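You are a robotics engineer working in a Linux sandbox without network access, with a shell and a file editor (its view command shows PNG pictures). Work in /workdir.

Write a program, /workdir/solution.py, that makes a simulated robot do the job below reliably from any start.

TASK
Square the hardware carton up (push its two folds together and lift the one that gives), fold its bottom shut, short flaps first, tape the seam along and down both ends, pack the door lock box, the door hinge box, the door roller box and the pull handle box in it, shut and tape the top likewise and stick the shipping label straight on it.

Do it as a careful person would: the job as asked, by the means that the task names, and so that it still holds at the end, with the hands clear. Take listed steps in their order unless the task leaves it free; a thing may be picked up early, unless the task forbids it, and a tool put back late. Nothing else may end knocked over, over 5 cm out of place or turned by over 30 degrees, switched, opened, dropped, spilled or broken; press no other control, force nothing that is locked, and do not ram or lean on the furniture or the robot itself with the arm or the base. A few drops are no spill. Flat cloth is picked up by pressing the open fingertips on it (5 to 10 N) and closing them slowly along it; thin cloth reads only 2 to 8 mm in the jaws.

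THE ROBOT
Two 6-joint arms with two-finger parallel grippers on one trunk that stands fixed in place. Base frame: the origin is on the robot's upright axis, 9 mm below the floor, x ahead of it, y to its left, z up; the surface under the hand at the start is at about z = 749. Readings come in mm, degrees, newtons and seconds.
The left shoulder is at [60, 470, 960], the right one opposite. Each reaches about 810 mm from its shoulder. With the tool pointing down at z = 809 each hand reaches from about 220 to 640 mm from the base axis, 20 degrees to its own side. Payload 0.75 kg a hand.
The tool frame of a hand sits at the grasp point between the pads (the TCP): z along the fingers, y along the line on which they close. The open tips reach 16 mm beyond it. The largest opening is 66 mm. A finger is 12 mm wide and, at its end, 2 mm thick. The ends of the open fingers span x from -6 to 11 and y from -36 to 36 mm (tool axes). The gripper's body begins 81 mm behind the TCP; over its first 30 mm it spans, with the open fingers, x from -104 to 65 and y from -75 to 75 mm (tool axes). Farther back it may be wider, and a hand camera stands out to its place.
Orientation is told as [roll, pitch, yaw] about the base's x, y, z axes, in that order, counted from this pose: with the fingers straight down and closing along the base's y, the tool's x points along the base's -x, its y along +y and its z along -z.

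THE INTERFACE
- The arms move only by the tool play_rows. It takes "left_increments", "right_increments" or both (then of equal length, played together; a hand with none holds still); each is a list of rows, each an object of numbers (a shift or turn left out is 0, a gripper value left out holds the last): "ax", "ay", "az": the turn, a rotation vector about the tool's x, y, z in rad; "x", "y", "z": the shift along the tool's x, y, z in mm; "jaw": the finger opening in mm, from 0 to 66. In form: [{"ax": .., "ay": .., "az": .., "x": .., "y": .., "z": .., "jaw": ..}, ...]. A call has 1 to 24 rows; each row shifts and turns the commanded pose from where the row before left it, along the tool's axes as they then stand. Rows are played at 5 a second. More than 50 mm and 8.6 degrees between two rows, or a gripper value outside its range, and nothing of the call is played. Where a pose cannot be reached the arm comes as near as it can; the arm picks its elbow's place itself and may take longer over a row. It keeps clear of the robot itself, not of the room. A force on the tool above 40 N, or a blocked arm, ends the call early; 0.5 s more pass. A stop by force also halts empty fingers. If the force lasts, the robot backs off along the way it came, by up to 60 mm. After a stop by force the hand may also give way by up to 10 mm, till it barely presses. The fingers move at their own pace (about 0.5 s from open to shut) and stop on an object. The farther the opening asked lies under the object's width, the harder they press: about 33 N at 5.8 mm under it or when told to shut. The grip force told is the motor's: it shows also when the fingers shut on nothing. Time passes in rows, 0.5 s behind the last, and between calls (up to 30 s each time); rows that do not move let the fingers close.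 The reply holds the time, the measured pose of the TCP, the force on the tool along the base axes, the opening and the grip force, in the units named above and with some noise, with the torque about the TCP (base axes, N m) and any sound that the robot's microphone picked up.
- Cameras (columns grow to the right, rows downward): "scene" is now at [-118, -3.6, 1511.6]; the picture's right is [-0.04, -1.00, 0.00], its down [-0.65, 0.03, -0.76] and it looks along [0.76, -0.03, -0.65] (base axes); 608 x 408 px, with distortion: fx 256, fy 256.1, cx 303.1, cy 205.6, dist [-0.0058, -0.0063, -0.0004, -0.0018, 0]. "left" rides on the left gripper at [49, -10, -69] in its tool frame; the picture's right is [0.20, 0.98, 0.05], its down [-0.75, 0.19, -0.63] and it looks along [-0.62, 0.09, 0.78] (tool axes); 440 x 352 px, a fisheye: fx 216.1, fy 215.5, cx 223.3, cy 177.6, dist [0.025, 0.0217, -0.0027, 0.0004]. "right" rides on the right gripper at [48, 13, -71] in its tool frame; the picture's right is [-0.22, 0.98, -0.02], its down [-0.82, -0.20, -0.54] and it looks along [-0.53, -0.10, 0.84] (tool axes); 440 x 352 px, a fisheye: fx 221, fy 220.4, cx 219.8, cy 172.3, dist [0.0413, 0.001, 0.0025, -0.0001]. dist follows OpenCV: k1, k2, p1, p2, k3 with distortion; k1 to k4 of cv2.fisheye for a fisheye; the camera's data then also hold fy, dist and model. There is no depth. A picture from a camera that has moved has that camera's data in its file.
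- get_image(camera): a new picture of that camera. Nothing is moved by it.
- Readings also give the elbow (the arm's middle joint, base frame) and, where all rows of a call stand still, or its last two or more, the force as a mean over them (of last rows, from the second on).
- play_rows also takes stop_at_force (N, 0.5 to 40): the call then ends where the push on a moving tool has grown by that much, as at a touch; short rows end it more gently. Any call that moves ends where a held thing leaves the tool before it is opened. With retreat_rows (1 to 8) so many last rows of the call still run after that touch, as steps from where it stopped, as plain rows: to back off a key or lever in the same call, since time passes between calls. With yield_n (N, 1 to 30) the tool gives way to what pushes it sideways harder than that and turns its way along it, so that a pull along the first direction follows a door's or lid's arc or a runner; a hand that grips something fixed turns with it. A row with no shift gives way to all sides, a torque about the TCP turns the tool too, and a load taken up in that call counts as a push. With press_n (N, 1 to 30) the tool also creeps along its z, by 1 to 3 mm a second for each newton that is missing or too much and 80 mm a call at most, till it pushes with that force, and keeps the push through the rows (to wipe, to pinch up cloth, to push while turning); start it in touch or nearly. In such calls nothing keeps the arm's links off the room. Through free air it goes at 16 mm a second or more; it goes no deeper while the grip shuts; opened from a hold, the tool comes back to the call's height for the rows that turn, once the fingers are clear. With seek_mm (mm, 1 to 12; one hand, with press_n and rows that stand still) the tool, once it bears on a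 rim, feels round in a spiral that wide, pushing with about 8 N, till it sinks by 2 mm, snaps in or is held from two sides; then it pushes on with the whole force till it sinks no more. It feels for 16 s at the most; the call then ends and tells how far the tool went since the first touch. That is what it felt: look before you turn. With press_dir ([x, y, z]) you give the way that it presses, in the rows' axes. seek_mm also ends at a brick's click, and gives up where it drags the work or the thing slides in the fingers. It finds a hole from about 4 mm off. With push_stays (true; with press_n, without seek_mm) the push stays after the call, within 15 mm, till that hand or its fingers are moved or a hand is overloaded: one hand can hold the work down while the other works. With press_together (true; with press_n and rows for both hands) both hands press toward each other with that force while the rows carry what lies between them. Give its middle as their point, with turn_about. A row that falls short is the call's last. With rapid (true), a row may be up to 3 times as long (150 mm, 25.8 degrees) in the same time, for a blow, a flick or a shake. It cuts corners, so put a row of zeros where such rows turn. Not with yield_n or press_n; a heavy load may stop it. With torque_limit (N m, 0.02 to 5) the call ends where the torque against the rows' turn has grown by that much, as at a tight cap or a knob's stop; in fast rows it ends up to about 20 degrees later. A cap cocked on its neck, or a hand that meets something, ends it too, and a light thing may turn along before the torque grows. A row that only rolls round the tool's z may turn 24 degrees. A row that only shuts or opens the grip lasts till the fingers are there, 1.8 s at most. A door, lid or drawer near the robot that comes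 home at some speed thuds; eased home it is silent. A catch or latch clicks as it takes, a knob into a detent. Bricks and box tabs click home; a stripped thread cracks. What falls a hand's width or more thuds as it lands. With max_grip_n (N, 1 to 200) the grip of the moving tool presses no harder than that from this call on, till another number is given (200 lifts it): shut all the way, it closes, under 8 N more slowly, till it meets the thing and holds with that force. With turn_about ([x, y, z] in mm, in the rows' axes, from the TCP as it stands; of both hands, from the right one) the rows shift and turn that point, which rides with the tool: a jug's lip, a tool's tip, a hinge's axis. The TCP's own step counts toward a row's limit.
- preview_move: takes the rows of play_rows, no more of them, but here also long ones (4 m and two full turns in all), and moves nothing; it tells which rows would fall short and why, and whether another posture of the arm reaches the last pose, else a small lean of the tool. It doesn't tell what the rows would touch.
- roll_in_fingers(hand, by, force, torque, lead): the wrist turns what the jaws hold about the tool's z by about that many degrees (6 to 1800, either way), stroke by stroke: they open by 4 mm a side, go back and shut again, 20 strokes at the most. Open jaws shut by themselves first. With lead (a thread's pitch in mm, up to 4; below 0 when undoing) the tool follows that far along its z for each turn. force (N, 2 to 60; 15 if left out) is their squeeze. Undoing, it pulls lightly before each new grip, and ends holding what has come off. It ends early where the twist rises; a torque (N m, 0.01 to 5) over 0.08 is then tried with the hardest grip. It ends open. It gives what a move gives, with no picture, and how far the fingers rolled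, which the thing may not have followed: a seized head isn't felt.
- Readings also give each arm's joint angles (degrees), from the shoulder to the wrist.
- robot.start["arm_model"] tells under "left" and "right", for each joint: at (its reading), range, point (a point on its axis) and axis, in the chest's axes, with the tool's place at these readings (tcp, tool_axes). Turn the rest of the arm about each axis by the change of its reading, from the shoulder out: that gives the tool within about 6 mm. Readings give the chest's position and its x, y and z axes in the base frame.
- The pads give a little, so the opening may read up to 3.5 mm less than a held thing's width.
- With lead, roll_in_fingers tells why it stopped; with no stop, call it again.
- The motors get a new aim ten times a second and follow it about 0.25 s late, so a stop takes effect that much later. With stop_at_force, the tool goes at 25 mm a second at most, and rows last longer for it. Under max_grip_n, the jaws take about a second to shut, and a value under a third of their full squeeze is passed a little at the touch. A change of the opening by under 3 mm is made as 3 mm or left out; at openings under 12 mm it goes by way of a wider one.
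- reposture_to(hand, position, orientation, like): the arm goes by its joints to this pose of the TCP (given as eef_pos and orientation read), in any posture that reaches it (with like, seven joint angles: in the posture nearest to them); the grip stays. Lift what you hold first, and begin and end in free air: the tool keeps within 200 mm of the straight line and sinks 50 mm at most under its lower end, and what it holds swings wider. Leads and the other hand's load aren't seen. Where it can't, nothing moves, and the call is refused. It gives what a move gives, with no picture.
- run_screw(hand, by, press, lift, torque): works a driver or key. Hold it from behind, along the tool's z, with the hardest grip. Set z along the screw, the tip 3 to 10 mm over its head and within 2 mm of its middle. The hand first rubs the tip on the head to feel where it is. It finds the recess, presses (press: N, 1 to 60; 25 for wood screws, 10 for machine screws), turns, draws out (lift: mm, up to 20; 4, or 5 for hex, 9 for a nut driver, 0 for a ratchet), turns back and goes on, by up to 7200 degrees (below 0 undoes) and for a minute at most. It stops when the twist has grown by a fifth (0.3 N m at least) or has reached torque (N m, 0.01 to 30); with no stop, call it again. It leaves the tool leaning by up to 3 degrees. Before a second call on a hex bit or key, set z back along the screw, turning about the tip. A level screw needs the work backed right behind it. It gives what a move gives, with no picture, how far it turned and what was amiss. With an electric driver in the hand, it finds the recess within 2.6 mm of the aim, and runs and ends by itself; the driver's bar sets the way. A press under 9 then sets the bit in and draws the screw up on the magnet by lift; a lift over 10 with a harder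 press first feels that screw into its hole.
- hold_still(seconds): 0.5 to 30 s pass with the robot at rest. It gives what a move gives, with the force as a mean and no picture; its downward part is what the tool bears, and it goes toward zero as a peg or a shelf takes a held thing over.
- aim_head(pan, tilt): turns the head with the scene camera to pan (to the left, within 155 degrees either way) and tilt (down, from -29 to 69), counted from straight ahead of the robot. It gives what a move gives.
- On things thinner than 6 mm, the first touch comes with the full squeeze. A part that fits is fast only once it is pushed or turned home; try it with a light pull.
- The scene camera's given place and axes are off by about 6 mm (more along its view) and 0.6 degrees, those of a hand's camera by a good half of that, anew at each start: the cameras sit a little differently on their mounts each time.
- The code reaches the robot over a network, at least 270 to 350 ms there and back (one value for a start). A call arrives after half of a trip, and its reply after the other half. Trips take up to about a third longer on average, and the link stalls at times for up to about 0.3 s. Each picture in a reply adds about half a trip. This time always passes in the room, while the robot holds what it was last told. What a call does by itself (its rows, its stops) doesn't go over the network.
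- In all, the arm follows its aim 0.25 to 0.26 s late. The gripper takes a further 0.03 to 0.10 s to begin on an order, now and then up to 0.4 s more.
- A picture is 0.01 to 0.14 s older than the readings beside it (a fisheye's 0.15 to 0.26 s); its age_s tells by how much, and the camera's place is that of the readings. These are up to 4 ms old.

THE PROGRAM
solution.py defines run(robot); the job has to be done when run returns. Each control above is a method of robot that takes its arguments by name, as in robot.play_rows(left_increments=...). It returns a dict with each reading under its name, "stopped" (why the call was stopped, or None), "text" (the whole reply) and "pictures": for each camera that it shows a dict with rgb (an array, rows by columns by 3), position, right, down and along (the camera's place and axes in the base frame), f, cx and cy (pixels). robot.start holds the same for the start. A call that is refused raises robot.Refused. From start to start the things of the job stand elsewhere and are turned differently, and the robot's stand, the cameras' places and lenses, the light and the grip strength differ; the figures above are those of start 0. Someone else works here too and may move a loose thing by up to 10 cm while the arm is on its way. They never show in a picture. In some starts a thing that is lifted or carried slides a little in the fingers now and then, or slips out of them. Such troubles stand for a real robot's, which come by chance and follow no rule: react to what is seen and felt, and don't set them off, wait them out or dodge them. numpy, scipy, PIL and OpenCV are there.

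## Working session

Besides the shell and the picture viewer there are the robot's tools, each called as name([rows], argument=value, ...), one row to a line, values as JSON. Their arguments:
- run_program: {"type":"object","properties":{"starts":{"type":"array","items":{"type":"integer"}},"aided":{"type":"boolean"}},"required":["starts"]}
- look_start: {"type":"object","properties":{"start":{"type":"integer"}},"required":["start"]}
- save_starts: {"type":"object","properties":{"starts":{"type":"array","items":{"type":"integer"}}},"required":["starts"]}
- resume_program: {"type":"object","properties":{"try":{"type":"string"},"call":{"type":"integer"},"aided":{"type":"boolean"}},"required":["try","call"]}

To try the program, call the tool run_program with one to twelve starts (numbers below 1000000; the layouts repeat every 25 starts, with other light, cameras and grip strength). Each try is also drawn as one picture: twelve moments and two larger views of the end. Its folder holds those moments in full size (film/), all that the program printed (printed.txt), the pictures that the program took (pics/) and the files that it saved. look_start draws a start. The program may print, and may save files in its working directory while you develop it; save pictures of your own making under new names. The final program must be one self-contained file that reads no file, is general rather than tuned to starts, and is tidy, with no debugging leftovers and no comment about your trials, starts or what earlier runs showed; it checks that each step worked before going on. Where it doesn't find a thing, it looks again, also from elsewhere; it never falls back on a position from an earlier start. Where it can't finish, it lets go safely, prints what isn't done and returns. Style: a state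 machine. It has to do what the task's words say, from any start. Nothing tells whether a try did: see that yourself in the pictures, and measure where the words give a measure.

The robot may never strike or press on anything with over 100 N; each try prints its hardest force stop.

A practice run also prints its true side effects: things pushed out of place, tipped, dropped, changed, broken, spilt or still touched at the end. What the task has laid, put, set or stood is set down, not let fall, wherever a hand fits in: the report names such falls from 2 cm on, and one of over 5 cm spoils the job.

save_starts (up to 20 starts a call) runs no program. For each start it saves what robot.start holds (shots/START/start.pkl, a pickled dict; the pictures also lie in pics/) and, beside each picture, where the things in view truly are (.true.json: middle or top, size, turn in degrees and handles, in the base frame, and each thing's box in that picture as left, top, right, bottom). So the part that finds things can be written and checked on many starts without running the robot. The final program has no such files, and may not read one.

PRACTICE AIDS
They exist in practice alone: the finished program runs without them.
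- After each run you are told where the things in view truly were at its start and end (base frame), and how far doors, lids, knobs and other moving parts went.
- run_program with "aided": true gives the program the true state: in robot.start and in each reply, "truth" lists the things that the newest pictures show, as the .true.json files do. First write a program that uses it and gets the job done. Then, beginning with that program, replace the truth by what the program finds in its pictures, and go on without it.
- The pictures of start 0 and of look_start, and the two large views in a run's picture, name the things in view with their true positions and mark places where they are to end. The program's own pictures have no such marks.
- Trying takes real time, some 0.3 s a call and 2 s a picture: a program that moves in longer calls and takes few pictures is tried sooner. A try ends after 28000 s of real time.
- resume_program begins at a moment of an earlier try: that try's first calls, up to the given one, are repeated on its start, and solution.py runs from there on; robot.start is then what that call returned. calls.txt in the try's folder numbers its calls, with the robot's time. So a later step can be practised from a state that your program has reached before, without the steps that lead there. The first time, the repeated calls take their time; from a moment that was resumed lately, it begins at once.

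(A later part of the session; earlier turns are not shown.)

```bash
cd /workdir && cat dev/kin.py && cat dev/lib2.py
```

```text
import math, time, pickle, json
import numpy as np, cv2
from scipy.spatial.transform import Rotation as Rot
np.set_printoptions(precision=1,suppress=True,linewidth=200)
R0=np.diag([-1.,1.,-1.])
UP=np.array([0,0,1.])
def V(*a): return np.array(a,float)
def unit(v): v=np.asarray(v,float); return v/np.linalg.norm(v)
def cs(a): return math.cos(math.radians(a))
def sn(a): return math.sin(math.radians(a))
def expm(v): return cv2.Rodrigues(np.asarray(v,float))[0]
def logm(R): return Rot.from_matrix(R).as_rotvec()
def rot(axis,deg): return expm(unit(axis)*math.radians(deg))
def Rz(a): c,s=cs(a),sn(a); return np.array([[c,-s,0],[s,c,0],[0,0,1]])
def Ry(a): c,s=cs(a),sn(a); return np.array([[c,0,s],[0,1,0],[-s,0,c]])
def hd(deg): return V(cs(deg),sn(deg),0)
def heading(v): return math.degrees(math.atan2(v[1],v[0]))
def wrap(a): return (a+180)%360-180
def rpy(r,p,y): return Rot.from_euler('xyz',[r,p,y],degrees=True).as_matrix()@R0
def frame(z,x=None,y=None):
    z=unit(z)
    if x is not None:
        x=np.asarray(x,float); x=unit(x-z*(x@z)); return np.c_[x,np.cross(z,x),z]
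    y=np.asarray(y,float); y=unit(y-z*(y@z)); return np.c_[np.cross(y,z),y,z]
def aim(heading,down,roll=0): return Rz(heading)@Ry(down-90)@R0@Rz(roll)
SH={'left':V(60,470,960),'right':V(60,-470,960)}
SG={'left':V(-1,1,1,-1,1,-1),'right':np.ones(6)}
QLO=V(-175,-104,2,-175,-105,-175); QHI=V(175,70,178,175,126,175)
L1=math.hypot(59.55,300); A1=math.degrees(math.atan2(59.55,300)); L2=300.; L3=199.75
def fk(h,q):
    q=q*SG[h]
    Ru=Rz(q[0])@Ry(q[1]); Rf=Ru@Ry(q[2]); R=Rf@Rz(q[3])@Ry(q[4])@Rz(q[5])
    return SH[h]+Ru@V(59.55,0,300)+Rf[:,2]*L2+R[:,2]*L3,R
def iks(h,p,R):
    w=p-R[:,2]*L3-SH[h]; r=math.hypot(w[0],w[1]); d=math.hypot(r,w[2])
    if d>L1+L2-0.5 or d<60: return []
    q0=heading(w); b=math.degrees(math.acos((d*d-L1*L1-L2*L2)/(2*L1*L2)))
    a=math.degrees(math.atan2(r,w[2])-math.atan2(L2*sn(b),L1+L2*cs(b)))
    q1=a-A1;q2=b+A1
    M=(Rz(q0)@Ry(q1+q2)).T@R
    q4=math.degrees(math.acos(max(-1,min(1,M[2,2])))); q3=heading(M[:,2]); q5=math.degrees(math.atan2(M[2,1],-M[2,0]))
    return [wrap(q)*SG[h] for q in (V(q0,q1,q2,q3,q4,q5),V(q0,q1,q2,q3+180,-q4,q5+180))]
def ikn(h,p,R,near):
    s=[near+wrap(q-near) for q in iks(h,p,R)]
    return min(s,key=lambda q:abs(q-near).sum()) if s else None
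KP=np.radians(V(43,265,227,78,37,10.4))   # Nm per degree
SAG=V(0,.1,.11,.45,.22,0); FRIC=V(.27,.64,.55,.2,.17,.36)
def chain(h,q):
    q=q*SG[h]
    Rw=Rz(q[0]); Ru=Rw@Ry(q[1]); e=SH[h]+Ru@V(59.55,0,300)
    Rf=Ru@Ry(q[2]); w=e+Rf[:,2]*L2; Rr=Rf@Rz(q[3]); Rp=Rr@Ry(q[4]); R=Rp@Rz(q[5])
    ax=np.array([UP,Rw[:,1],Rw[:,1],Rf[:,2],Rr[:,1],R[:,2]])*SG[h][:,None]; pt=np.array([SH[h],SH[h],e,w,w,w])
    ms=[(1,.7986,SH[h]+Ru@V(20.7,0,226.5)),(2,.7926,e+Rf@V(0,0,105.7)),(3,.3222,e+Rr@V(0,6.8,251.3)),(4,.4148,w+Rp@V(-10.6,0,46.7)),(5,.846,w+R@V(-18.2,0,110))]
    tau=np.zeros(6)
    for k,m,c in ms: d=(c-pt[:k+1])/1000; tau[:k+1]+=9.81*m*(ax[:k+1,1]*d[:,0]-ax[:k+1,0]*d[:,1])
    return np.r_[np.cross(ax,(w+R[:,2]*L3-pt)/1000).T,ax.T],tau
def margin(q): return min((q-QLO).min(),(QHI-q).min(),(q[2]-28)*.7,abs(q[4])-6)
def between(a,b,t): return a[0]+(b[0]-a[0])*t,a[1]@expm(logm(a[1].T@b[1])*t)
def ease(h,poses,q=None):
    """least margin (degrees) along the path, and the best starting posture"""
    dense=[poses[0][:2]]
    for a,b in zip(poses,poses[1:]):
        n=1+int(max(np.linalg.norm(a[0]-b[0])/40,np.linalg.norm(logm(a[1].T@b[1]))/.2))
        dense+=[between(a,b,(i+1)/n) for i in range(n)]
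    best=(-999,None)
    for q0 in ([q] if q is not None else iks(h,*dense[0])):
        m=99; qq=q0
        for p,R in dense:
            qq=ikn(h,p,R,qq)
            if qq is None: m=-99; break
            m=min(m,margin(qq))
        if m>best[0]: best=(m,q0)
    return best
def tip(p,R,jaw=None,F=None): return (p-16*R[:,2],R,jaw,F)
def pad(p,R,F=None): return tip(p+np.sign(R[2,1])*33*R[:,1],R,66,F)
def squeeze(c,X,d,out=0,F=0,tau=38):
    return {h:tip(c-s*X*(108.5+4+out),frame(s*X*cs(tau)-d*sn(tau),x=-d),66,s*X*F) for h,s in (('left',1),('right',-1))}
ROLLER=V(141,-50,0)
def gframe(h,beta):
    t=hd(h+90); gx=-UP*cs(beta)-t*sn(beta); gz=-hd(h); return np.c_[gx,np.cross(gz,gx),gz]
def okq(q,m=0): return bool(np.all(q>=QLO+m) and np.all(q<=QHI-m))
LOG=open('log.txt','w')
def log(*a): print('\n',*a,file=LOG,flush=True,end='')
class Bot:
    def __init__(s,robot):
        s.r=robot; s.truth={}; s.n=0; s.take(robot.start); s.cmd={h:s.pose(h) for h in SH}; s.raw=dict(s.cmd); s.qd={h:s.q(h) for h in SH}; s.fs={h:np.zeros(6) for h in SH}; s.F={h:np.zeros(6) for h in SH}; s.load={h:None for h in SH}; s.shots=[]; s.hist=[]; s.states={}
    def take(s,rep):
        if 'time_s' in rep: s.rep=rep
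        for t in rep.get('truth',[]): s.truth[t['name'].replace('hardware carton ','')]=t
        s.seen=[t['name'].replace('hardware carton ','') for t in rep.get('truth',[])]
        return rep
    def pose(s,h): return np.array(s.rep[h+'_eef_pos'],float), rpy(*s.rep[h+'_orientation'])
    def q(s,h): return np.delete(np.array(s.rep[h+'_joint angles']),2)
    def f(s,h): return np.array(s.rep.get(h+'_mean force',s.rep[h+'_ft_force']))
    def call(s,name,**kw):
        s.n+=1
        return s.take(getattr(s.r,name)(**kw))
    def pic(s,*cams):
        for c in cams:
            d=s.call('get_image',camera=c)['pictures'][c]
            s.shots.append(dict(n=s.n,cam=c,pic=d,rep={k:v for k,v in s.rep.items() if k not in('pictures','text','truth')},truth=dict(s.truth)))
            print(f' [pic{s.n}{c[0]}]',file=LOG,end='')
        return d
    def save(s): pickle.dump(s.shots,open('shots.pkl','wb')); pickle.dump(s.hist,open('hist.pkl','wb')); pickle.dump(s.states,open('states.pkl','wb'))
    def status(s,hands,tag=''):
        I=lambda v:','.join(str(int(round(x))) for x in v)
        o=f"#{s.n} {tag}"
        for h in hands:
            p,R=s.pose(h); pc,Rc=s.cmd[h]
            o+=f" |{h[0]} {I(p)} e{I(p-pc)} P{I(s.push(h))} g{s.rep[h+'_finger_gap']:.1f}"
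            s.hist.append(dict(h=h,cmd=s.cmd[h],pose=(p,R),q=s.q(h),f=s.f(h),tq=s.rep[h+'_ft_torque'],stop=s.rep['stopped'],n=s.n))
        if s.rep['stopped']: o+=' STOP '+s.rep['stopped'][11:130]
        std=('eef_pos','orientation','ft_','mean force','finger_gap','grip_force','joint angles','elbow','joints allow','chest ','head pan','time_s','stops so far','stopped in')
        for l in s.rep['text'].split('\n'):
            if not any(k in l[:25] for k in std): o+=' <<'+l[:200]+'>>'
        log(o)
    def carton(s):
        T=s.truth; o='   C '
        if 'hardware carton' in T: t=T['hardware carton']; o+=f"{'' if 'hardware carton' in s.seen else '?'}{','.join(str(int(v)) for v in t['centre'])} y{t['yaw']:.0f} t{t['tilt']:.0f}"
        for k,t in sorted(T.items(),key=lambda kv:kv[0].split()[::-1]):
            if 'now' in t and k in s.seen: o+=f" {''.join(w[0] for w in k.split()[:2])}={t['now']+0.01:.0f}" if abs(t['now'])>1 else ''
        print(o,file=LOG,end='',flush=True)
    def push(s,h,off=16):
        """force that the fingertips exert"""
        q=ikn(h,*s.pose(h),s.q(h)); qc=ikn(h,*s.raw[h],s.q(h))
        if q is None or qc is None: return np.zeros(3)
        J,g=chain(h,q); Jt=J[:3]+np.cross(J[3:].T,s.pose(h)[1][:,2]*off/1000).T
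        t=KP*(qc+SAG*g-q-FRIC*s.fs[h]*.8); w=1/(KP*(FRIC*.7+.15))
        return np.linalg.lstsq(np.r_[Jt.T*w[:,None],np.eye(3)/50],np.r_[t*w,0,0,0],rcond=None)[0]
    def play(s,steps,speed=150,ang=36,tag='',quiet=False,**kw):
        """steps: list of dicts hand->(p,R[,jaw[,force]]); optional 'n' rows"""
        hands=[h for h in SH if any(h in st for st in steps)]
        rows={h:[] for h in hands}; states={h:[] for h in hands}; cur=dict(s.cmd); raw=dict(s.raw); qd=dict(s.qd); fs=dict(s.fs); F=dict(s.F); warn=set()
        for st in steps:
            n=st.get('n',1); seg={}
            for h in hands:
                p,R=cur[h]; t=tuple(st.get(h,(p,R,None,F[h])))+(None,None); p1=p if t[0] is None else np.asarray(t[0],float); R1=R if t[1] is None else t[1]
                F1=np.zeros(6) if t[3] is None else np.r_[t[3],0,0,0][:6]
                rv=Rot.from_matrix(R.T@R1).as_rotvec(); seg[h]=(p,R,p1,rv,t[2],F[h],F1); cur[h]=(p1,R1); F[h]=F1
                n=max(n,math.ceil(np.linalg.norm(p1-p)/(st.get('speed',speed)/5)-1e-6),math.ceil(np.degrees(np.linalg.norm(rv))/(ang/5)-1e-6))
            for h in hands:
                p,R,p1,rv,jaw,F0,F1=seg[h]
                for i in range(n):
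                    t=(i+1)/n; pi=p+(p1-p)*t; Ri=R@Rot.from_rotvec(rv*t).as_matrix(); Fi=F0+(F1-F0)*t
                    q=ikn(h,pi,Ri,qd[h])
                    if q is None: pc,Rc=pi,Ri; warn.add(h+' far')
                    else:
                        if abs(q[4])<14: warn.add(h+' lim-sing')
                        if not okq(q): warn.add(h+' lim'+str(np.where((q<QLO)|(q>QHI))[0]))
                        fs[h]=np.clip(fs[h]+(q-qd[h])/.25,-1,1); qd[h]=q; J,g=chain(h,q)
                        pc,Rc=fk(h,q-SAG*g+.9*FRIC*fs[h]+J.T@(Fi+s.weight(h,Ri))/KP)
                    d=raw[h][1].T@(pc-raw[h][0]); a=Rot.from_matrix(raw[h][1].T@Rc).as_rotvec()
                    d*=min(1,49.5/(np.linalg.norm(d)+1e-9)); a*=min(1,.149/(np.linalg.norm(a)+1e-9))
                    raw[h]=(raw[h][0]+raw[h][1]@d,raw[h][1]@Rot.from_rotvec(a).as_matrix())
                    r=dict(zip(('x','y','z','ax','ay','az'),map(float,np.r_[d,a])))
                    if jaw is not None: r['jaw']=float(jaw)
                    rows[h].append(r); states[h].append(((pi,Ri),raw[h],qd[h],fs[h],Fi))
        N=len(rows[hands[0]]); tag+=' '.join(warn)
        for k in range(0,N,24):
            s.call('play_rows',**{h+'_increments':rows[h][k:k+24] for h in hands},**kw)
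            for h in hands: s.cmd[h],s.raw[h],s.qd[h],s.fs[h],s.F[h]=states[h][min(N,k+24)-1]
            if s.rep['stopped']:
                s.status(hands,tag)
                for h in hands: s.cmd[h]=s.raw[h]=s.pose(h); s.qd[h]=s.q(h); s.F[h]=np.zeros(6); s.fs[h]=np.zeros(6)
                s.keep(); return False
            s.keep()
            if 'out of reach' in s.rep['text']: s.status(hands,tag); raise RuntimeError('reach')
        if warn or not quiet: s.status(hands,tag)
        return True
    def weight(s,h,R):
        if s.load[h] is None: return np.zeros(6)
        w,c=s.load[h]; return np.r_[UP*w,np.cross(R@c/1000,UP*w)]
    def start(s,steps,**kw):
        """goes by the joints to the first pose of each hand, in the posture that suits the path"""
        for h in SH:
            P=[st[h] for st in steps if h in st and st[h][0] is not None]
            if not P or h not in steps[0]: continue
            m,q=ease(h,P); qn=ikn(h,*P[0][:2],s.q(h))
            if qn is not None and ease(h,P,qn)[0]>5: m,q=ease(h,P,qn)
            log('  ease',h,round(m),q)
            if m<-3: raise RuntimeError('path')
            s.repost(h,P[0][0],P[0][1],q)
    def keep(s): s.states[s.n]=(dict(s.cmd),dict(s.raw),dict(s.qd),dict(s.fs),dict(s.F),dict(s.truth))
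    def go(s,h,p=None,R=None,jaw=None,**kw): return s.play([{h:(p,R,jaw)}],**kw)
    def wait(s,t): s.call('hold_still',seconds=t)
    def repost(s,h,p,R,like=None):
        kw={} if like is None else dict(like=[float(v) for v in np.insert(like,2,0)])
        s.call('reposture_to',hand=h,position=[float(v) for v in p],orientation=[float(v) for v in Rot.from_matrix(R@R0.T).as_euler('xyz',degrees=True)],**kw)
        s.cmd[h]=s.raw[h]=(np.asarray(p,float),R); s.qd[h]=s.q(h); s.fs[h]=np.zeros(6); s.F[h]=np.zeros(6); s.keep()
def cfr(b):
    t=b.truth['hardware carton']; c=V(*t['centre']); c[2]=750; yaw=t['yaw']; return c,yaw,hd(yaw),hd(yaw+90)



def run(robot):
    b=Bot(robot)
    if 'RESUME' in globals():
        b.n,(b.cmd,b.raw,b.qd,b.fs,b.F,tr)=pickle.loads(RESUME); b.truth={**tr,**b.truth}
    try: main(b)
    finally: b.save()
def gun(b):
    t=b.truth.get('red tape gun')
    if t: print('   G','' if 'red tape gun' in b.seen else '?',t['centre'],t['handles'],t['yaw'],t['tilt'],t['foot_top_z'],file=LOG,end='',flush=True)
def news(b,known={"shipping label","label feeder","red tape gun","hardware carton"}):
    for k in b.seen:
        if k not in known and not any(w in k for w in('flap','wall','box','inside')): known.add(k); log('NEW',b.truth[k])

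ROLLER=V(141,-50,0)
def gunpose(b,H='right'):
    t=b.truth['red tape gun']; c=V(*t['centre']); v=V(*t['handles'][0])-c; y=b.pose(H)[1][:,1]
    R=Rot.align_vectors([v,y],[V(-93.3,-17.3,0),V(0,1,0)],weights=[np.inf,1])[0].as_matrix()
    return c+R@ROLLER,R
def gunhold(b,H='right'):
    c,G=gunpose(b); p,R=b.pose(H); return G.T@(p-c),G.T@R

def cpose(b):
    """centre of the tube and axes (X,Y,N) from the truth"""
    T={k:b.truth[k] for k in b.seen}; a=90
    for k in ('left wall','right wall'): a=T[k]['now'] if k in T else a
    if 'back wall' in T: a=180-T['back wall']['now']
    s=V(cs(a),0,sn(a))*76.8; o=V(0,0,-76.8); A=[];B=[]
    mid={'front':o,'back':o+2*s,'left':o+s+V(-106.8,0,0),'right':o+s+V(106.8,0,0)}
    for k,t in T.items():
        w=k.split()
        if k=='hardware carton': A+=[o]; B+=[t['centre']]
        elif k=='inside': A+=[V(0,-45,0)]; B+=[t['top']]
        elif w[-1]=='wall': A+=[mid[w[0]]]; B+=[t['centre']]
        elif w[-1]=='flap': A+=[mid[w[0]]+V(0,(1 if w[1]=='top' else -1)*(47 if w[0] in('left','right') else 50.5),0)]; B+=[t['pivot']]
    A=np.array(A);B=np.array(B,float); R=Rot.align_vectors(B-B.mean(0),A-A.mean(0))[0].as_matrix()
    return B.mean(0)-R@A.mean(0),R
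def clog(b):
    c,R=cpose(b); o=f"   C {c.round()} y{math.degrees(math.atan2(R[1,0],R[0,0])):.0f}"+("" if abs(R[2]).max()>.9995 else f" up{R[2]*10}")
    for k,t in sorted(b.truth.items(),key=lambda kv:kv[0].split()[::-1]):
        if 'now' in t and k in b.seen and k not in('back wall',): o+=f" {''.join(w[0] for w in k.split()[:2])}={t['now']+0.01:.0f}" if abs(t['now'])>1 else ''
    print(o,file=LOG,end='',flush=True)
```

```bash
cd /workdir && cat dev/st1.py && cat dev/e6.py && cat dev/mk.sh dev/last.sh
```

```text
def square(b):
    b.call('aim_head',pan=0,tilt=50)
    b.repost('left',V(330,300,950),aim(0,60,90)); b.repost('right',V(350,-200,950),aim(0,90))
    c,yaw,X,Y=cfr(b)
    R=rot([1,0,0],-2.5)@aim(yaw+90,80)
    b.play([{'right':tip(c+X*75+UP*40,R),'left':(None,None,0)},{'right':tip(c+X*75+UP*11,R,F=-UP*4),'speed':40},{'right':tip(V(505,-70,761),R,F=-UP*5),'speed':60}]); b.carton()
    c,yaw,X,Y=cfr(b)
    RR=aim(yaw+180,65,90); RL=aim(yaw+90,45,90)
    b.play([{'right':tip(V(500,-70,820),R)},{'right':pad(c+X*275+UP*50,RR)},{'left':tip(c+X*25-Y*145+UP*40,RL)}],quiet=True)
    b.play([{'left':tip(c+X*25-Y*145+UP*3,RL)},{'left':tip(c+X*25-Y*112+UP*3,RL)},{'left':tip(c+X*25-Y*112,RL,F=-UP*12),'n':4}],speed=40); b.carton()
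    def arc(a,r=143,out=0): return {'right':pad(c+X*(105+r*cs(a)+out)+UP*(r*sn(a)),aim(yaw+180,65-max(0,a-90)*.4,90),-X*4*max(0,cs(a))*(out==0))}
    b.play([{'right':pad(c+X*275+UP*2,RR)},{'right':pad(c+X*252+UP*2,RR,-X*4),'speed':30}]+[arc(a) for a in (5,10,20,30,45,60,75,90,105,120,135)],speed=90); b.carton()
    b.wait(8); b.play([arc(120,148),arc(105,155),arc(90,165),arc(75,200)]); clog(b)
    b.play([{'left':tip(c+X*25-Y*150+UP*30,RL)},{'left':tip(c-X*170-Y*150+UP*150,RL),'right':(V(420,-250,1000),None)}]); clog(b)
def quarter(b,c1,sg=-1):
    c,C=cpose(b); X=C[:,0]; Y=np.cross(UP,X); d=unit(UP+sg*Y); d1=rot(X,90*sg)@d
    s0=[squeeze(c+UP*80,X,d,50),squeeze(c,X,d,25),{**squeeze(c,X,d),'speed':40},{**squeeze(c,X,d,F=6),'n':3}]; st=[]
    for t in np.linspace(0,1,7):
        p=c+(c1-c)*t; p[2]=750+(c[2]-750)*cs(90*t)+(c1[2]-750)*sn(90*t)+15; st.append(squeeze(p,X,rot(X,sg*90*t)@d,F=6))
    b.start(s0+st); b.play(s0); clog(b); b.pic('scene')
    b.play(st); clog(b); b.pic('scene')
    b.play([squeeze(c1,X,d1,F=6)],speed=30); clog(b)
    b.play([{**squeeze(c1,X,d1),'n':3},{**squeeze(c1,X,d1,30),'speed':50},squeeze(c1+UP*80,X,d1,70)]); clog(b); b.pic('scene')
def standup(b,c1,yaw1):
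    c,C=cpose(b); X,Y,N=C.T; yaw=heading(X); H='left'
    g=V(0,-105,77); Q=frame([1,1,0],x=[1,-1,0])
    def hold(c,C,out=0,jaw=None,Q=Q): return {H:(c+C@(g-Q[:,2]*out),C@Q,jaw)}
    best=None
    for Q in (Q,Q@Rz(180)):
        s0=[hold(c,C,70,40,Q),{**hold(c,C,0,40,Q),'speed':60},{**hold(c,C,0,0,Q),'n':4}]; st=[]
        for t in np.linspace(0,1,8)[1:]:
            p=c+(c1-c)*t; p[2]=750+78.5*cs(90*t)+126.5*sn(90*t)+8; C1=Rz((yaw1-yaw)*t)@rot(X,-90*t)@C; st.append(hold(p,C1,Q=Q))
        m=ease(H,[s[H] for s in s0+st])[0]; log('ease',m)
        if best is None or m>best[0]: best=(m,s0,st,Q)
    m,s0,st,Q=best
    b.start(s0+st); b.play(s0); clog(b); b.pic('scene',H)
    b.play(st[:4]); clog(b); b.play(st[4:]); clog(b); b.pic('scene')
    b.play([hold(c1,C1,Q=Q)],speed=30); clog(b)
    b.play([{**hold(c1,C1,0,40,Q),'n':3},hold(c1+UP*30,C1,60,Q=Q)]); clog(b)
def wall(b):
    for k in ('left wall','right wall'):
        if k in b.seen: return b.truth[k]['now']
    return 180-b.truth['back wall']['now']
def standing(b):
    if type(b.r).__name__=='Fake' and hasattr(b,'plan'): return mk(*b.plan)
    c,C=cpose(b); yaw=heading(C[:,0]); a=wall(b); return c+C[:,0]*76.8*cs(a)-C[:,2]*76.8*(1-sn(a)),yaw,hd(yaw),hd(yaw+90)
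def finger(p,R,toward,jaw,F=None):
    """the pad that faces `toward` has its tip at p"""
    return tip(p+np.sign(R[:,1]@toward)*jaw/2*R[:,1],R,jaw,F)
def shorts(b,top=112):
    c,yaw,X,Y=standing(b)
    def at(a,r=58,out=0,up=0,f=1):
        o={}
        for h,s in (('left',1),('right',-1)):
            n=s*X*cs(a)-UP*sn(a); p=c-s*X*(107+out-r*sn(a))+UP*(47+r*cs(a)+up)-n*2
            o[h]=finger(p,aim(yaw+90-90*s,np.interp(a,[30,90],[52,62]),90),s*X,np.interp(a,[30,80],[60,8]),n*2.5*f*min(1,a/15))
        return o
    s0=[at(0,out=40,up=30),at(0,out=18)]; st=[at(a) for a in (0,15,30,45,60,75,90,top)]
    b.start(s0+st); b.play(s0,quiet=True); b.play(st[:4],speed=50); clog(b); b.play(st[4:7],speed=50); clog(b); b.play(st[7:],speed=50); clog(b); b.pic('scene'); b.wait(4)
    b.play([at(90,f=0),at(80,up=30,f=0),at(60,up=70,out=20,f=0)],speed=80); clog(b); b.pic('scene')
def longs(b):
    c,yaw,X,Y=standing(b)
    def at(a,r=52,out=0,up=0,f=1):
        o={}
        for h,s in (('left',1),('right',-1)):
            n=-s*Y*cs(a)-UP*sn(a); p=c+s*Y*(77+out-r*sn(a))+UP*(50.5+r*cs(a)+up-(7 if s<0 else 0))-n*3
            o[h]=tip(p,aim(yaw+90-90*s-20,50,180),0,n*f*np.interp(a,[0,15,90],[0,5,9]))
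        return o
    s0=[at(0,out=35,up=45),at(0,out=35)]; st=[at(a) for a in (0,15,30,45,60,75,90)]
    b.start(s0+st); b.play(s0[:1],quiet=True); b.play(s0[1:],quiet=True); b.play(st[:3],speed=50); clog(b); b.play(st[3:5],speed=50); clog(b); b.play(st[5:],speed=50); clog(b); b.pic('scene'); b.wait(8)
    b.play([at(60,f=0),at(40,f=0),at(40,up=50,f=0)],speed=80); clog(b); b.pic('scene')
def holddown(b,x=-20):
    c,yaw,X,Y=standing(b); R=aim(yaw,50,180); p=c+X*x+UP*52
    b.play([{'right':(b.cmd['right'][0]+X*150,None)},{'left':tip(p+UP*70,R,66)},{'left':tip(p+UP*33,R,66)},{'left':tip(p+UP*15,R,50,-UP*10),'speed':30},{'left':tip(p,R,40,-UP*20),'speed':30}]); clog(b); b.pic('scene','left')
def ghold(phi,flip=1,gx=-49): return V(gx,-17,0)-ROLLER,frame([sn(phi),0,-cs(phi)],x=-flip*V(cs(phi),0,sn(phi)))
def gat(c,G,hold,jaw=None,F=None):
    if F is not None: F=np.r_[F,np.cross(-G@hold[0]/1000,F)]
    return (c+G@hold[0],G@hold[1],jaw,F)
def takegun(b,phi=36):
    H='right'; t=b.truth['red tape gun']; G=Rz(t['yaw']); c=V(*t['centre'])+G@ROLLER; hold=ghold(phi)
    s=[{H:gat(c+UP*120+G[:,0]*40,G,hold,60)},{H:gat(c+UP*60-G[:,0]*30,G,hold,60)},{H:gat(c-UP*2,G,hold,60),'speed':50},{H:gat(c-UP*2,G,hold,0),'n':5}]
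    b.start(s); b.play(s[:1]); b.pic(H); b.play(s[1:]); gun(b)
    b.load[H]=(4.3,hold[1].T@(V(25,0,0)-ROLLER-hold[0]))
    b.play([{H:gat(c+UP*200,G,hold)}],speed=80); gun(b); p,R=gunhold(b); log('hold',p+ROLLER,R[:,2]*10)
def seam(u,r=12.5,hx=108.6,hz=52.3):
    """roller centre (X,z) and inward normal at path length u from the right edge"""
    q=r*math.pi/2
    if u<=0: return hx+r,hz+u,0
    if u<q: a=90*u/q; return hx+r*cs(a),hz+r*sn(a),a
    if u<=q+2*hx: return hx-(u-q),hz+r,90
    if u<2*q+2*hx: a=90+90*(u-q-2*hx)/q; return -hx+r*cs(a),hz+r*sn(a),a
    return -hx-r,hz-(u-2*q-2*hx),180
def roll(cart,hold,u,beta,out=0,F=0,y=0):
    c,yaw,X,Y=cart; x,z,a=seam(u); n=-X*cs(a)+UP*sn(a)
    return gat(c-X*x+UP*z+n*out+Y*y,gframe(yaw-90,beta),hold,None,-n*F)
def glog(b,cart):
    c,yaw,X,Y=cart; r,G=gunpose(b); d=r-c
    print(f"  R{'' if 'red tape gun' in b.seen else '?'} {d@X:.0f},{d@Y:.0f},{d[2]:.0f} b{math.degrees(math.asin(G[:,0]@X)):.0f} side{math.degrees(math.asin(G[2,2])):.0f} steer{math.degrees(math.asin(G[:,2]@X)):.0f}",file=LOG,end=''); news(b)
def main(b):
    L,R='left','right'; C=standing(b); p,Q=b.cmd[R]
    b.play([{L:(*b.cmd[L],0,-UP*20),R:(p,Q),'n':3},{R:(p+UP*20,Q)},{R:(p+UP*100,Q),'speed':150}],speed=40); clog(b)
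    v=V(cs(42),0,-sn(42))
    for Q in (frame([0,1,0],x=v),frame([0,1,0],y=v)):
        b.start([{R:(V(230,40,1200),Q,0)}]); b.play([{R:(V(230,40,1200),Q,0)}]); b.pic('scene')
    b.truth['red tape gun']=dict(centre=[588,-495,779],yaw=12,tilt=0,handles=[[500,-531,779]],foot_top_z=[750,808],name='red tape gun')
    takegun(b)
#!/bin/bash
# mk.sh exp [run call]
cd /workdir; cat dev/kin.py dev/lib2.py dev/st1.py dev/st2.py dev/$1.py > solution.py
if [ -n "$2" ]; then python3 -c "
import pickle,glob
S=pickle.load(open(glob.glob('runs/$2*/states.pkl')[0],'rb')); k=max(k for k in S if k<=$3)
print('RESUME='+repr(pickle.dumps(($3,S[k]))))" >> solution.py; fi
python3 -m py_compile solution.py
python3 dev/dry.py
#!/bin/bash
# last.sh [cols scale] : log and montage of the newest run
cd /workdir; d=$(ls -d runs/* | tail -1); echo $d $(date +%T); grep -v ease $d/log.txt | cut -c1-${W:-260}; grep -A20 Traceback $d/printed.txt | tail -5
CROP=${CROP:-150,80,460,310} dev/mont.py v/a.png ${1:-4} ${2:-1.2} $(ls $d/pics/*${CAM:-}.png | grep -v /000_ | tail -n +${SKIP:-2})
```

```bash
cd /workdir && cat dev/st2.py
```

```text
def mk(c,yaw): return c,yaw,hd(yaw),hd(yaw+90)
def p_shorts(cart,a,r=46,out=0,up=0,f=1):
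    c,yaw,X,Y=cart; o={}
    for h,s in (('left',1),('right',-1)):
        n=s*X*cs(a)-UP*sn(a); p=c-s*X*(107+out-r*sn(a))+UP*(47+r*cs(a)+up)-n*2
        o[h]=finger(p,aim(yaw+90-90*s,np.interp(a,[30,90,120],[52,62,72]),90),s*X,np.interp(a,[40,80],[60,0]),n*f*np.interp(a,[0,15,120],[0,3,8]))
    return o
def p_strut(cart,up,F=0):
    c,yaw,X,Y=cart; return tip(c-Y*30+UP*(48+up),aim(yaw+90,78,180),66,-UP*F)
def p_far(cart,a,r=55,out=0,up=0,f=1,x=55):
    c,yaw,X,Y=cart; n=-Y*cs(a)-UP*sn(a); p=c+X*x+Y*(77+out-r*sn(a))+UP*(50.5+r*cs(a)+up)-n*2
    return finger(p,aim(yaw+180-10,40,0),-Y,np.interp(a,[45,80],[50,10]),n*f*np.interp(a,[0,15,90],[0,4,9]))
def p_near(cart,a,r=55,out=0,up=0,f=1,x=-30,roll=90):
    c,yaw,X,Y=cart; n=Y*cs(a)-UP*sn(a); p=c+X*x-Y*(77+out-r*sn(a))+UP*(50.5+r*cs(a)+up)-n*2
    return tip(p,aim(yaw+75,35,roll),0,n*f*np.interp(a,[0,15,90],[0,4,9]))
def p_hold(cart,y=15,x=25,F=20,pitch=28,roll=90,up=0):
    c,yaw,X,Y=cart; return tip(c+X*x+Y*y+UP*(53+up),aim(yaw+82,pitch,roll),0,-UP*F)

def shorts2(b,hold=20):
    C=standing(b); s0=[p_shorts(C,0,out=40,up=45),p_shorts(C,0,out=18)]; st=[p_shorts(C,a) for a in range(0,106,15)]
    b.start(s0+st); b.play(s0,quiet=True); b.play(st,speed=50); clog(b); b.wait(hold)
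    b.play([p_shorts(C,90,f=0),p_shorts(C,80,up=30,f=0),p_shorts(C,60,up=90,out=50,f=0)],speed=80); clog(b)
def longs2(b):
    C=standing(b); c,yaw,X,Y=C; L,R='left','right'
    s0=[{R:p_far(C,0,out=20,up=50),L:p_strut(C,100)},{R:p_far(C,0,out=20),L:p_strut(C,25)},{L:p_strut(C,-12,5),'speed':40}]; st=[{R:p_far(C,a)} for a in range(0,91,15)]
    b.start(s0+st); b.play(s0); clog(b); b.pic('scene',L)
    b.play(st[:3],speed=40); clog(b); b.play(st[3:5],speed=40); clog(b); b.pic('scene')
    b.play([st[5],{**st[6],L:p_strut(C,20)},{L:p_strut(C,100),'speed':150}],speed=40); clog(b)
    s0=[{L:p_near(C,0,out=25,up=60)},{L:p_near(C,0,out=25)}]; st=[{L:p_near(C,a)} for a in range(0,91,15)]
    b.start(s0+st); b.play(s0,quiet=True); b.play(st,speed=40); clog(b); b.pic('scene')
    b.play([{L:p_hold(C,15,0)}],speed=30); clog(b)
    b.play([{R:p_far(C,90,up=20,f=0)},{R:p_far(C,90,up=100,x=200,f=0),'speed':150}],speed=40); clog(b); b.pic('scene',L,R)
def standup(b,c1,yaw1):
    c,C=cpose(b); X,Y,N=C.T; yaw=heading(X); H='left'; b.plan=(c1,yaw1)
    def plan(al,sw):
        g=V(-al*.3,-107,77); Q=frame([sn(al),cs(al),0],x=[-cs(al),sn(al),0])
        def hold(c,C,out=0,jaw=None): return {H:(c+C@(g-Q[:,2]*out),C@Q,jaw)}
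        s0=[hold(c,C,70,40),{**hold(c,C,0,40),'speed':60},{**hold(c,C,0,0),'n':4}]; st=[]
        for t in np.linspace(0,1,8)[1:]:
            p=c+(c1-c)*t; p[2]=750+78.5*cs(90*t)+126.5*sn(90*t)+8; C1=Rz((yaw1-yaw)*t+sw*sn(180*t))@rot(X,-90*t)@C; st.append(hold(p,C1))
        return ease(H,[s[H] for s in s0+st])[0],s0,st+[{**hold(c1,C1),'speed':30}],[{**hold(c1,C1,0,40),'n':3},hold(c1+UP*30,C1,60)]
    m,s0,st,s1=max((plan(al,sw) for al in (30,45) for sw in (-20,0,20)),key=lambda p:p[0])
    b.start(s0+st); b.play(s0); clog(b); b.play(st); clog(b); b.play(s1); clog(b)
def p_strut(cart,up,F=0):
    c,yaw,X,Y=cart; return finger(c-X*50+Y*15+UP*(49+up)+X*max(0,up-25),aim(yaw+170,63,-90),X,66,-UP*F)
def p_near(cart,a,up=0,F=0,over=22,x=-78):
    c,yaw,X,Y=cart; p=np.interp(a,[0,50,90],[12,26,30]); R=aim(yaw+75,p,-90); e=c+X*x-Y*(77-76*sn(a))+UP*(51.5+76*cs(a)+up)
    return tip(e+over*(hd(yaw+75)*cs(p-23)-UP*sn(p-23))+UP*2,R,0,-UP*F)
def p_far(cart,a,r=52,out=0,up=0,f=1,x=50):
    c,yaw,X,Y=cart; n=-Y*cs(a)-UP*sn(a); p=c+X*x+Y*(77+out-r*sn(a))+UP*(50.5+r*cs(a)+up-7)-n*3
    return tip(p,aim(yaw+165,50,-90),0,n*f*np.interp(a,[0,15,90],[0,5,9]))
def p_hold(cart,y=15,x=25,F=20,pitch=30,up=0):
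    c,yaw,X,Y=cart; return tip(c+X*x+Y*y+UP*(53+up),aim(yaw+82,pitch,-90),0,-UP*F)
def longs2(b):
    C=standing(b); c,yaw,X,Y=C; L,R='left','right'
    s0=[{L:p_near(C,0,up=25,over=-40),R:p_strut(C,70)},{R:p_strut(C,25)},{R:p_strut(C,-12,5),'speed':40}]; st=[{L:p_near(C,0,up=12)}]+[{L:p_near(C,a,F=7)} for a in (3,15,30,45,55)]
    en=[{R:p_strut(C,70)},{L:p_near(C,70,F=8,over=10)},{L:p_near(C,90,F=12,over=0)},{L:p_hold(C,-18,-30,15)}]
    b.start(s0+st+en); b.play(s0); clog(b); b.pic('scene',R)
    b.play(st[:3],speed=40); clog(b); b.play(st[3:],speed=40); clog(b); b.pic('scene',L)
    b.play(en,speed=50); clog(b); C=standing(b)
    s0=[{R:p_far(C,0,out=30,up=50)},{R:p_far(C,0,out=30)}]; st=[{R:p_far(C,a)} for a in range(0,91,15)]
    b.start(s0+st); b.play(s0,quiet=True); b.play(st[:4],speed=40); clog(b); b.play(st[4:],speed=40); clog(b); b.pic('scene')
    b.play([{L:p_hold(C,-18,-30,8,up=4)},{L:p_hold(C,15,-20,8,up=4)},{L:p_hold(C,15,-20)}],speed=30); clog(b)
    b.play([{R:p_far(C,90,up=20,f=0)},{R:p_far(C,90,up=100,x=200,f=0),'speed':150},{L:p_hold(C,15,20)}],speed=40); clog(b); b.pic('scene',L,R)
def p_edge(cart,s,a,up=0,F=0,over=20,x=-78,dh=75):
    c,yaw,X,Y=cart; p=np.interp(a,[0,50,90],[12,24,28] if s<0 else [36,30,27]); R=aim(yaw+dh,p,-90); e=c+X*x+s*Y*(77-76*sn(a))+UP*(51.5+76*cs(a)+up)
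    return tip(e+over*(hd(yaw+dh)*cs(p-23)-UP*sn(p-23))+UP*2,R,0,-UP*F)
def longs2(b,skip=False):
    C=standing(b); c,yaw,X,Y=C; L,R='left','right'; N=lambda a,**k:{L:p_edge(C,-1,a,**k)}
    s0=[{**N(0,up=25,over=-40),R:p_strut(C,70)},{R:p_strut(C,25)},{R:p_strut(C,-12,5),'speed':40}]; st=[N(0,up=12)]+[N(a,F=7) for a in (3,15,30,45,55)]
    en=[{R:p_strut(C,110),'speed':120},N(70,F=8),N(88,F=10),N(70),N(50),N(50,up=50)]
    b.start(s0+st+en); b.play(s0); clog(b)
    b.play(st,speed=50); clog(b); b.play(en,speed=60); clog(b); b.pic('scene')
    C=standing(b); Fa=lambda a,**k:{L:p_edge(C,1,a,x=20,dh=85,**k)}
    s0=[Fa(0,up=25),Fa(0,up=10)]; st=[Fa(a,F=7) for a in (3,15,30,45,55)]+[Fa(70,F=14),Fa(90,F=22)]
    b.play(s0); b.play(st[:5],speed=50); clog(b); b.play(st[5:],speed=40); clog(b); b.pic('scene',L,R)
def p_strut(cart,up,F=0):
    c,yaw,X,Y=cart; return finger(c-X*48+Y*45+UP*(49+up)+X*max(0,up-25),aim(yaw+175,60,90),X,66,-UP*F)
def p_edge(cart,a,up=0,F=0,over=16,x=-8,dh=82,side=0):
    c,yaw,X,Y=cart; p=np.interp(a,[0,50,90],[12,22,25]); R=aim(yaw+dh,p,-90); e=c+X*x-Y*(77-76*sn(a))+UP*(51.5+76*cs(a)+up)
    return tip(e+over*(hd(yaw+dh)*cs(p-20)-UP*sn(p-20))+UP*2,R,0,Y*side-UP*F)
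def p_far(cart,a,r=52,out=0,up=0,f=1,x=-14):
    c,yaw,X,Y=cart; n=-Y*cs(a)-UP*sn(a); p=c+X*x+Y*(77+out-r*sn(a))+UP*(50.5+r*cs(a)+up-7)-n*6
    return tip(p,aim(yaw+175,42,-90),0,n*f*np.interp(a,[0,15,90],[0,4,9])-UP*2*f*(a>0))
def longs2(b):
    C=standing(b); c,yaw,X,Y=C; L,R='left','right'; N=lambda a,**k:{L:p_edge(C,a,**k)}; Fa=lambda a,**k:{R:p_far(C,a,**k)}
    s0=[{**N(0,up=25,over=-40),R:p_strut(C,70)},{R:p_strut(C,25)},{R:p_strut(C,-10,5),'speed':40}]; st=[N(0,up=12)]+[N(a,F=7,side=1) for a in (3,15,30,45,52)]
    en=[{R:p_strut(C,110),'speed':120},N(65,F=6,side=2)]
    b.start(s0+st+en); b.play(s0); clog(b)
    b.play(st,speed=50); clog(b); b.pic('scene'); b.play(en,speed=40); clog(b)
    s0=[Fa(0,out=25,up=55),Fa(0,out=25)]; st=[Fa(0)]+[{**Fa(a),**N(65,F=6,side=4)} for a in (15,30,45,50)]
    b.start(s0+st); b.play(s0,quiet=True); b.play(st,speed=40); clog(b); b.pic('scene')
    b.play([{**Fa(55),**N(45,F=3,side=2)},Fa(70),Fa(80),Fa(90)],speed=40); clog(b)
    b.play([N(60,F=5),N(75,F=7),N(90,F=12),{**N(90,F=22),**Fa(90,f=0),'n':3}],speed=40); clog(b)
    b.play([Fa(90,up=20,f=0),{**Fa(90,up=100,x=200,f=0),'speed':150}],speed=40); clog(b); b.pic('scene',L,R)
def p_shorts(cart,a,r=46,out=0,up=0,f=1,hands=('left','right')):
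    c,yaw,X,Y=cart; o={}
    for h,s in (('left',1),('right',-1)):
        n=s*X*cs(a)-UP*sn(a); p=c-s*X*(107+out-r*sn(a))+UP*(47+r*cs(a)+up)-n*2
        if h in hands: o[h]=finger(p,aim(yaw+90-90*s,np.interp(a,[30,90,120],[52,62,72]),90*s),s*X,np.interp(a,[40,80],[60,0]),n*f*np.interp(a,[0,15,120],[0,3,8]))
    return o
def close(b):
    C=standing(b); L,R='left','right'; S=lambda a,**k:p_shorts(C,a,**k)
    s0=[S(0,out=40,up=45),S(0,out=18)]; st=[S(a) for a in range(0,121,15)]+[S(124,f=1.5)]
    b.start(s0+st); b.play(s0,quiet=True); b.play(st,speed=50); clog(b); b.wait(8)
    b.play([S(110,f=.5),S(95,f=.3),S(80,up=30,f=0,hands=[L]),S(60,up=90,out=50,f=0,hands=[L])],speed=80); clog(b)
    b.C0=C=standing(b); N=lambda a,**k:{L:p_edge(C,a,**k)}; Fa=lambda a,**k:{R:p_far(C,a,**k)}
    s0=[N(0,up=25,over=-40),N(0,up=12)]; st=[N(a,F=7,side=1) for a in (3,15,30,45)]
    en=[{R:(b.cmd[R][0]+UP*100+C[2]*40,None),'speed':120},N(55,F=6,side=2),N(65,F=6,side=2)]
    b.start(s0+st); b.play(s0,quiet=True)
    b.play(st[:3],speed=40); clog(b); b.play(st[3:],speed=40); clog(b); b.pic('scene'); b.play(en,speed=40); clog(b)
    farflap(b)
def farflap(b,C0=None):
    C=standing(b); C0=C0 or b.C0; L,R='left','right'; N=lambda a,**k:{L:p_edge(C0,a,**k)}; Fa=lambda a,**k:{R:p_far(C,a,**k)}
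    s0=[Fa(0,out=25,up=55),Fa(0,out=25)]; st=[Fa(0)]+[{**Fa(a),**N(65,F=6,side=4)} for a in (15,30,45,50)]
    b.start(s0+st); b.play(s0,quiet=True); b.play(st,speed=40); clog(b); b.pic('scene')
    b.play([{**Fa(55),**N(45,F=3,side=2)},Fa(70),Fa(80),Fa(90)],speed=40); clog(b)
    b.play([N(60,F=5),N(75,F=7),N(90,F=12),{**N(90,F=22),**Fa(90,f=0),'n':3}],speed=40); clog(b)
    b.play([Fa(90,up=20,f=0),{**Fa(90,up=100,x=200,f=0),'speed':150}],speed=40); clog(b); b.pic('scene',L,R)
def p_far(cart,a,up=0,F=0,over=22,x=60,dh=118,side=0):
    c,yaw,X,Y=cart; p=np.interp(a,[0,50,90],[34,34,34]); R=aim(yaw+dh,p,90); e=c+X*x+Y*(77-76*sn(a))+UP*(51.5+76*cs(a)+up-7)
    return tip(e+over*(hd(yaw+dh)*cs(p-20)-UP*sn(p-20))+UP*2,R,0,-Y*side-UP*F)
def longs3(b):
    L,R='left','right'; C0=standing(b); N=lambda a,**k:{L:p_edge(C0,a,x=-32,dh=65,**k)}
    s0=[N(0,up=25,over=-40),N(0,up=12)]; st=[N(a,F=7,side=1) for a in (3,15,30,45)]
    en=[{R:(b.cmd[R][0]+UP*130+C0[2]*70,None),'speed':120},N(60,F=6),N(75,F=6),N(90,F=12)]
    b.start(s0+st); b.play(s0,quiet=True)
    b.play(st,speed=40); clog(b); b.play(en,speed=40); clog(b)
    C=standing(b); Fa=lambda a,**k:{R:p_far(C,a,**k)}
    s0=[Fa(0,up=70,x=120),Fa(0,up=35),Fa(0,up=12)]; st=[Fa(a,F=7,side=1) for a in (3,15,30,45,50)]
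    b.start(s0+st); b.play(s0,quiet=True); b.play(st,speed=40); clog(b); b.pic('scene')
    b.play([N(75),N(55),N(45,up=15),N(45,up=25,over=-30)],speed=60); clog(b)
    b.play([Fa(60,F=7),Fa(75,F=10),Fa(90,F=18)],speed=40); clog(b); b.pic(L)
    C=standing(b); Hd=lambda **k:{L:p_edge(C,90,x=-32,dh=65,**k)}
    b.play([Hd(up=50),Hd(up=15),Hd(F=8)],speed=50); clog(b); p,Q=b.cmd[R]
    b.play([{**Hd(F=20),R:(p,Q),'n':3},{R:(p+UP*20,Q)},{R:(p+UP*100,Q),'speed':150}],speed=40); clog(b); b.pic('scene',L,R)

def takegun(b,gx=-90):
    H='right'; t=b.truth['red tape gun']; G=Rz(t['yaw']); c=V(*t['centre'])+G@ROLLER; hold=ghold(0,1,gx)
    s=[{H:gat(c+UP*120,G,hold,60)},{H:gat(c-UP*6,G,hold,60),'speed':70},{H:gat(c-UP*6,G,hold,0),'n':5}]
    b.start(s); b.play(s[:1]); b.pic(H); b.play(s[1:]); gun(b); p,R=b.cmd[H]
    b.load[H]=(2.5,V(0,0,0)); b.play([{H:(p+UP*130,R)}],speed=80); gun(b); b.pic(H)
    b.load[H]=(4.3,V(0,0,115)); b.play([{H:(p+UP*260,R)}],speed=80); gun(b); b.pic(H,'scene'); ghlog(b)
def ghlog(b):
    p,R=gunhold(b); log('hold','red tape gun' in b.seen,p+ROLLER,'phi',round(math.degrees(math.atan2(R[0,2],-R[2,2]))),'side',round(math.degrees(math.asin(R[1,2]))))
```

View /workdir/start0/pics/000_scene.png

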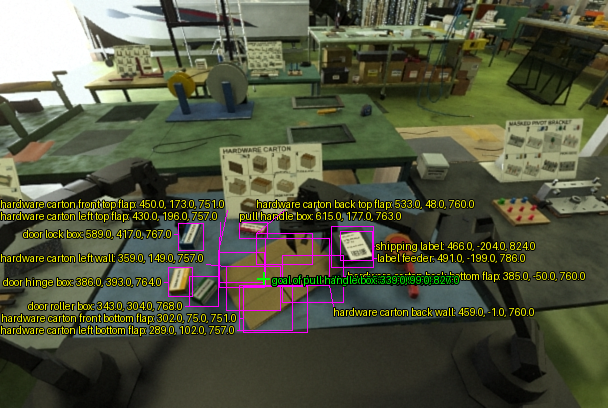

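```bash
cd /workdir && ls runs/051_start7 runs/051_start7/film runs/051_start7/pics runs/052_start7 && cat runs/051_start7/log.txt | cut -c1-220 && cat runs/052_start7/log.txt | cut -c1-250; cat dev/dry.py; cat dev/camlib.py
```

```text
runs/051_start7:
calls.txt
film
film.png
hist.pkl
log.txt
pics
printed.txt
shots.pkl
solution.py
states.pkl

runs/051_start7/film:
00_38s.png
01_44s.png
02_52s.png
03_67s.png
04_75s.png
05_84s.png
06_93s.png
07_98s.png
08_101s.png
09_114s.png
10_114s.png
11_116s.png

runs/051_start7/pics:
044_scene.json
044_scene.png
048_left.json
048_left.png
052_scene.json
052_scene.png
053_left.json
053_left.png
054_right.json
054_right.png

runs/052_start7:
calls.txt
film
film.png
hist.pkl
log.txt
printed.txt
shots.pkl
solution.py
states.pkl

   ease left 33 [ 83.2   5.1 122.6  79.3 -57.2  37.4]
 #24  |l 380,37,992 e1,-3,3 P-9,12,-8 g0.0   C [403.   8. 876.] y-92 fb=39 lb=86 rb=95 lw=90 rw=90
 #25  |l 400,36,933 e-2,-4,-2 P-10,12,-6 g0.0 |r 394,-120,1063 e-1,0,-2 P0,-1,1 g0.0   C [403.   7. 876.] y-93 fb=90 lb=90 rb=90 ft=-2 lw=91 rw=91
   ease right 22 [ 47.    8.1  94.4 140.2 -29.7 -41.1]
 #28  |r 420,-49,981 e-5,1,6 P2,3,-15 g0.0   C [403.   7. 876.] y-93 bb=52 fb=90 lb=90 rb=90 ft=-3 lw=91 rw=91 [pic29s]
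 #30  |l 338,59,1012 e1,0,-2 P-1,1,-3 g0.0   C [404.   9. 876.] y-93 bb=56 fb=53 lb=88 rb=87 bt=4 lw=90 rw=90
 #31  |r 410,-47,939 e3,1,13 P-2,-1,-17 g0.0   C [404.  10. 876.] y-93 bb=90 fb=86 lb=90 rb=90 bt=4 lw=90 rw=90 [pic32l]
 #33  |l 403,40,936 e-3,-1,2 P0,0,-4 g0.0   C [406.  10. 876.] y-93 bb=90 fb=87 lb=90 rb=90 bt=5 ft=-2 rw=90
 #34  |l 388,25,936 e-18,-16,1 P-16,25,-11 g0.0 |r 394,-63,941 e-5,135,-85 P41,26,-98 g0.0 STOP row 11 (right hand): the force on the tool passed its limit at 40 N (the readings are from after the stop); the command   C 

 #34  |l 397,33,937 e-9,-8,2 P-9,13,-14 g0.0 |r 406,-54,943 e-2,-5,-83 P-9,-9,4 g0.0 STOP row 9 (right hand): the force on the tool passed its limit at 40 N (the readings are from after the stop); the commande   C [401.   5. 877.] y-96 bb=89 fb=89 lb
   ease right 25 [ 61.3   0.1 101.5 -70.  -30.8  19. ]
"""kinematic dry run of solution.py with a frozen world"""
import sys,os,runpy,pickle,json,glob,traceback; sys.path.insert(0,'/workdir/dev')
from kin import *
st=int(os.environ.get('ST',7)); os.makedirs('/tmp/dry',exist_ok=True); os.chdir('/tmp/dry')
G=runpy.run_path('/workdir/solution.py')
class Fake:
    class Refused(Exception): pass
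    def __init__(s):
        s.start=pickle.load(open(f'/workdir/shots/{st}/start.pkl','rb')); s.pics=s.start['pictures']
        s.truth=[t for f in glob.glob(f'/workdir/shots/{st}/pics/*.true.json') for t in json.load(open(f))['things']]
        if not any('gun' in t['name'] for t in s.truth): s.truth.append({'name':'red tape gun','centre':[560.,-450,779],'yaw':10.,'tilt':0,'foot_top_z':[750,808],'handles':[[471.,-483,779]]})
        s.P={h:(np.array(s.start[h+'_eef_pos']),rpy(*s.start[h+'_orientation'])) for h in SH}; s.Q={h:np.delete(s.start[h+'_joint angles'],2) for h in SH}
        if 'RESUME' in G:
            n,x=pickle.loads(G['RESUME']); s.P=dict(x[1]); s.Q=dict(x[2]); s.truth=list({t['name']:t for t in s.truth if 'carton' not in t['name']}.values())+list(x[5].values())
        s.start=s.rep()
    def rep(s,**k):
        r=dict(s.start); r.update(truth=s.truth,text='',stopped=None)
        for h in SH: r[h+'_eef_pos']=list(s.P[h][0]); r[h+'_orientation']=list(Rot.from_matrix(s.P[h][1]@R0.T).as_euler('xyz',degrees=True)); r[h+'_joint angles']=list(np.insert(s.Q[h],2,0))
        return r
    aim_head=hold_still=rep
    def get_image(s,camera): return {'pictures':{camera:s.pics[camera]},'truth':s.truth}
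    def reposture_to(s,hand,position,orientation,like=None):
        s.P[hand]=(np.array(position),rpy(*orientation)); q=ikn(hand,*s.P[hand],s.Q[hand] if like is None else np.delete(like,2)); assert q is not None,('repost',hand,position); s.Q[hand]=wrap(q); return s.rep()
    def play_rows(s,**k):
        for h in SH:
            for r in k.get(h+'_increments',[]):
                p,R=s.P[h]; s.P[h]=(p+R@[r.get(a,0) for a in 'xyz'],R@expm([r.get(a,0) for a in('ax','ay','az')])); q=ikn(h,*s.P[h],s.Q[h]); s.Q[h]=s.Q[h] if q is None else q
        return s.rep()
try: G['run'](Fake())
except Exception: print(''.join(l for l in traceback.format_exc().splitlines(True) if '^^' not in l)[-700:])
for l in open('log.txt'):
    if any(k in l for k in(' far',' lim','ease')): print(l.rstrip()[:110])
import numpy as np, cv2, json, pickle
from scipy.spatial.transform import Rotation as Rot
class Cam:
    def __init__(s,d):
        s.p=np.array(d['position'],float)
        R=np.array([d['right'],d['down'],d['along']],float).T
        u,_,vt=np.linalg.svd(R); s.R=u@vt
        s.K=np.array([[d['f'],0,d['cx']],[0,d.get('fy',d['f']),d['cy']],[0,0,1.]])
        s.D=np.array(d['dist'],float); s.fish=d['model']=='fisheye'; s.rgb=d.get('rgb')
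    def proj(s,P):
        X=((np.asarray(P,float).reshape(-1,3)-s.p)@s.R)
        if s.fish:
            r=np.hypot(X[:,0],X[:,1])+1e-9; th=np.arctan2(r,X[:,2]); k=s.D
            td=th*(1+k[0]*th**2+k[1]*th**4+k[2]*th**6+k[3]*th**8)
            return np.c_[s.K[0,0]*td*X[:,0]/r+s.K[0,2],s.K[1,1]*td*X[:,1]/r+s.K[1,2]]
        return cv2.projectPoints(X[:,None],np.zeros(3),np.zeros(3),s.K,s.D)[0][:,0]
    def rays(s,uv):
        uv=np.asarray(uv,float).reshape(-1,1,2)
        n=(cv2.fisheye.undistortPoints(uv,s.K,s.D) if s.fish else cv2.undistortPoints(uv,s.K,s.D))[:,0]
        d=np.c_[n,np.ones(len(n))]@s.R.T
        return d/np.linalg.norm(d,axis=1)[:,None]
    def onz(s,uv,z):
        d=s.rays(uv); return s.p+d*((z-s.p[2])/d[:,2])[:,None]
def load(png):
    d=json.load(open(png[:-4]+'.json')); d['rgb']=cv2.imread(png)[:,:,::-1].copy(); return Cam(d)
def corners(t):
    R=Rot.from_euler('z',t['yaw'],degrees=True).as_matrix()
    return np.array([[a,b,c] for a in(-.5,.5) for b in(-.5,.5) for c in(-.5,.5)])*t['size']@R.T+t['centre']
```

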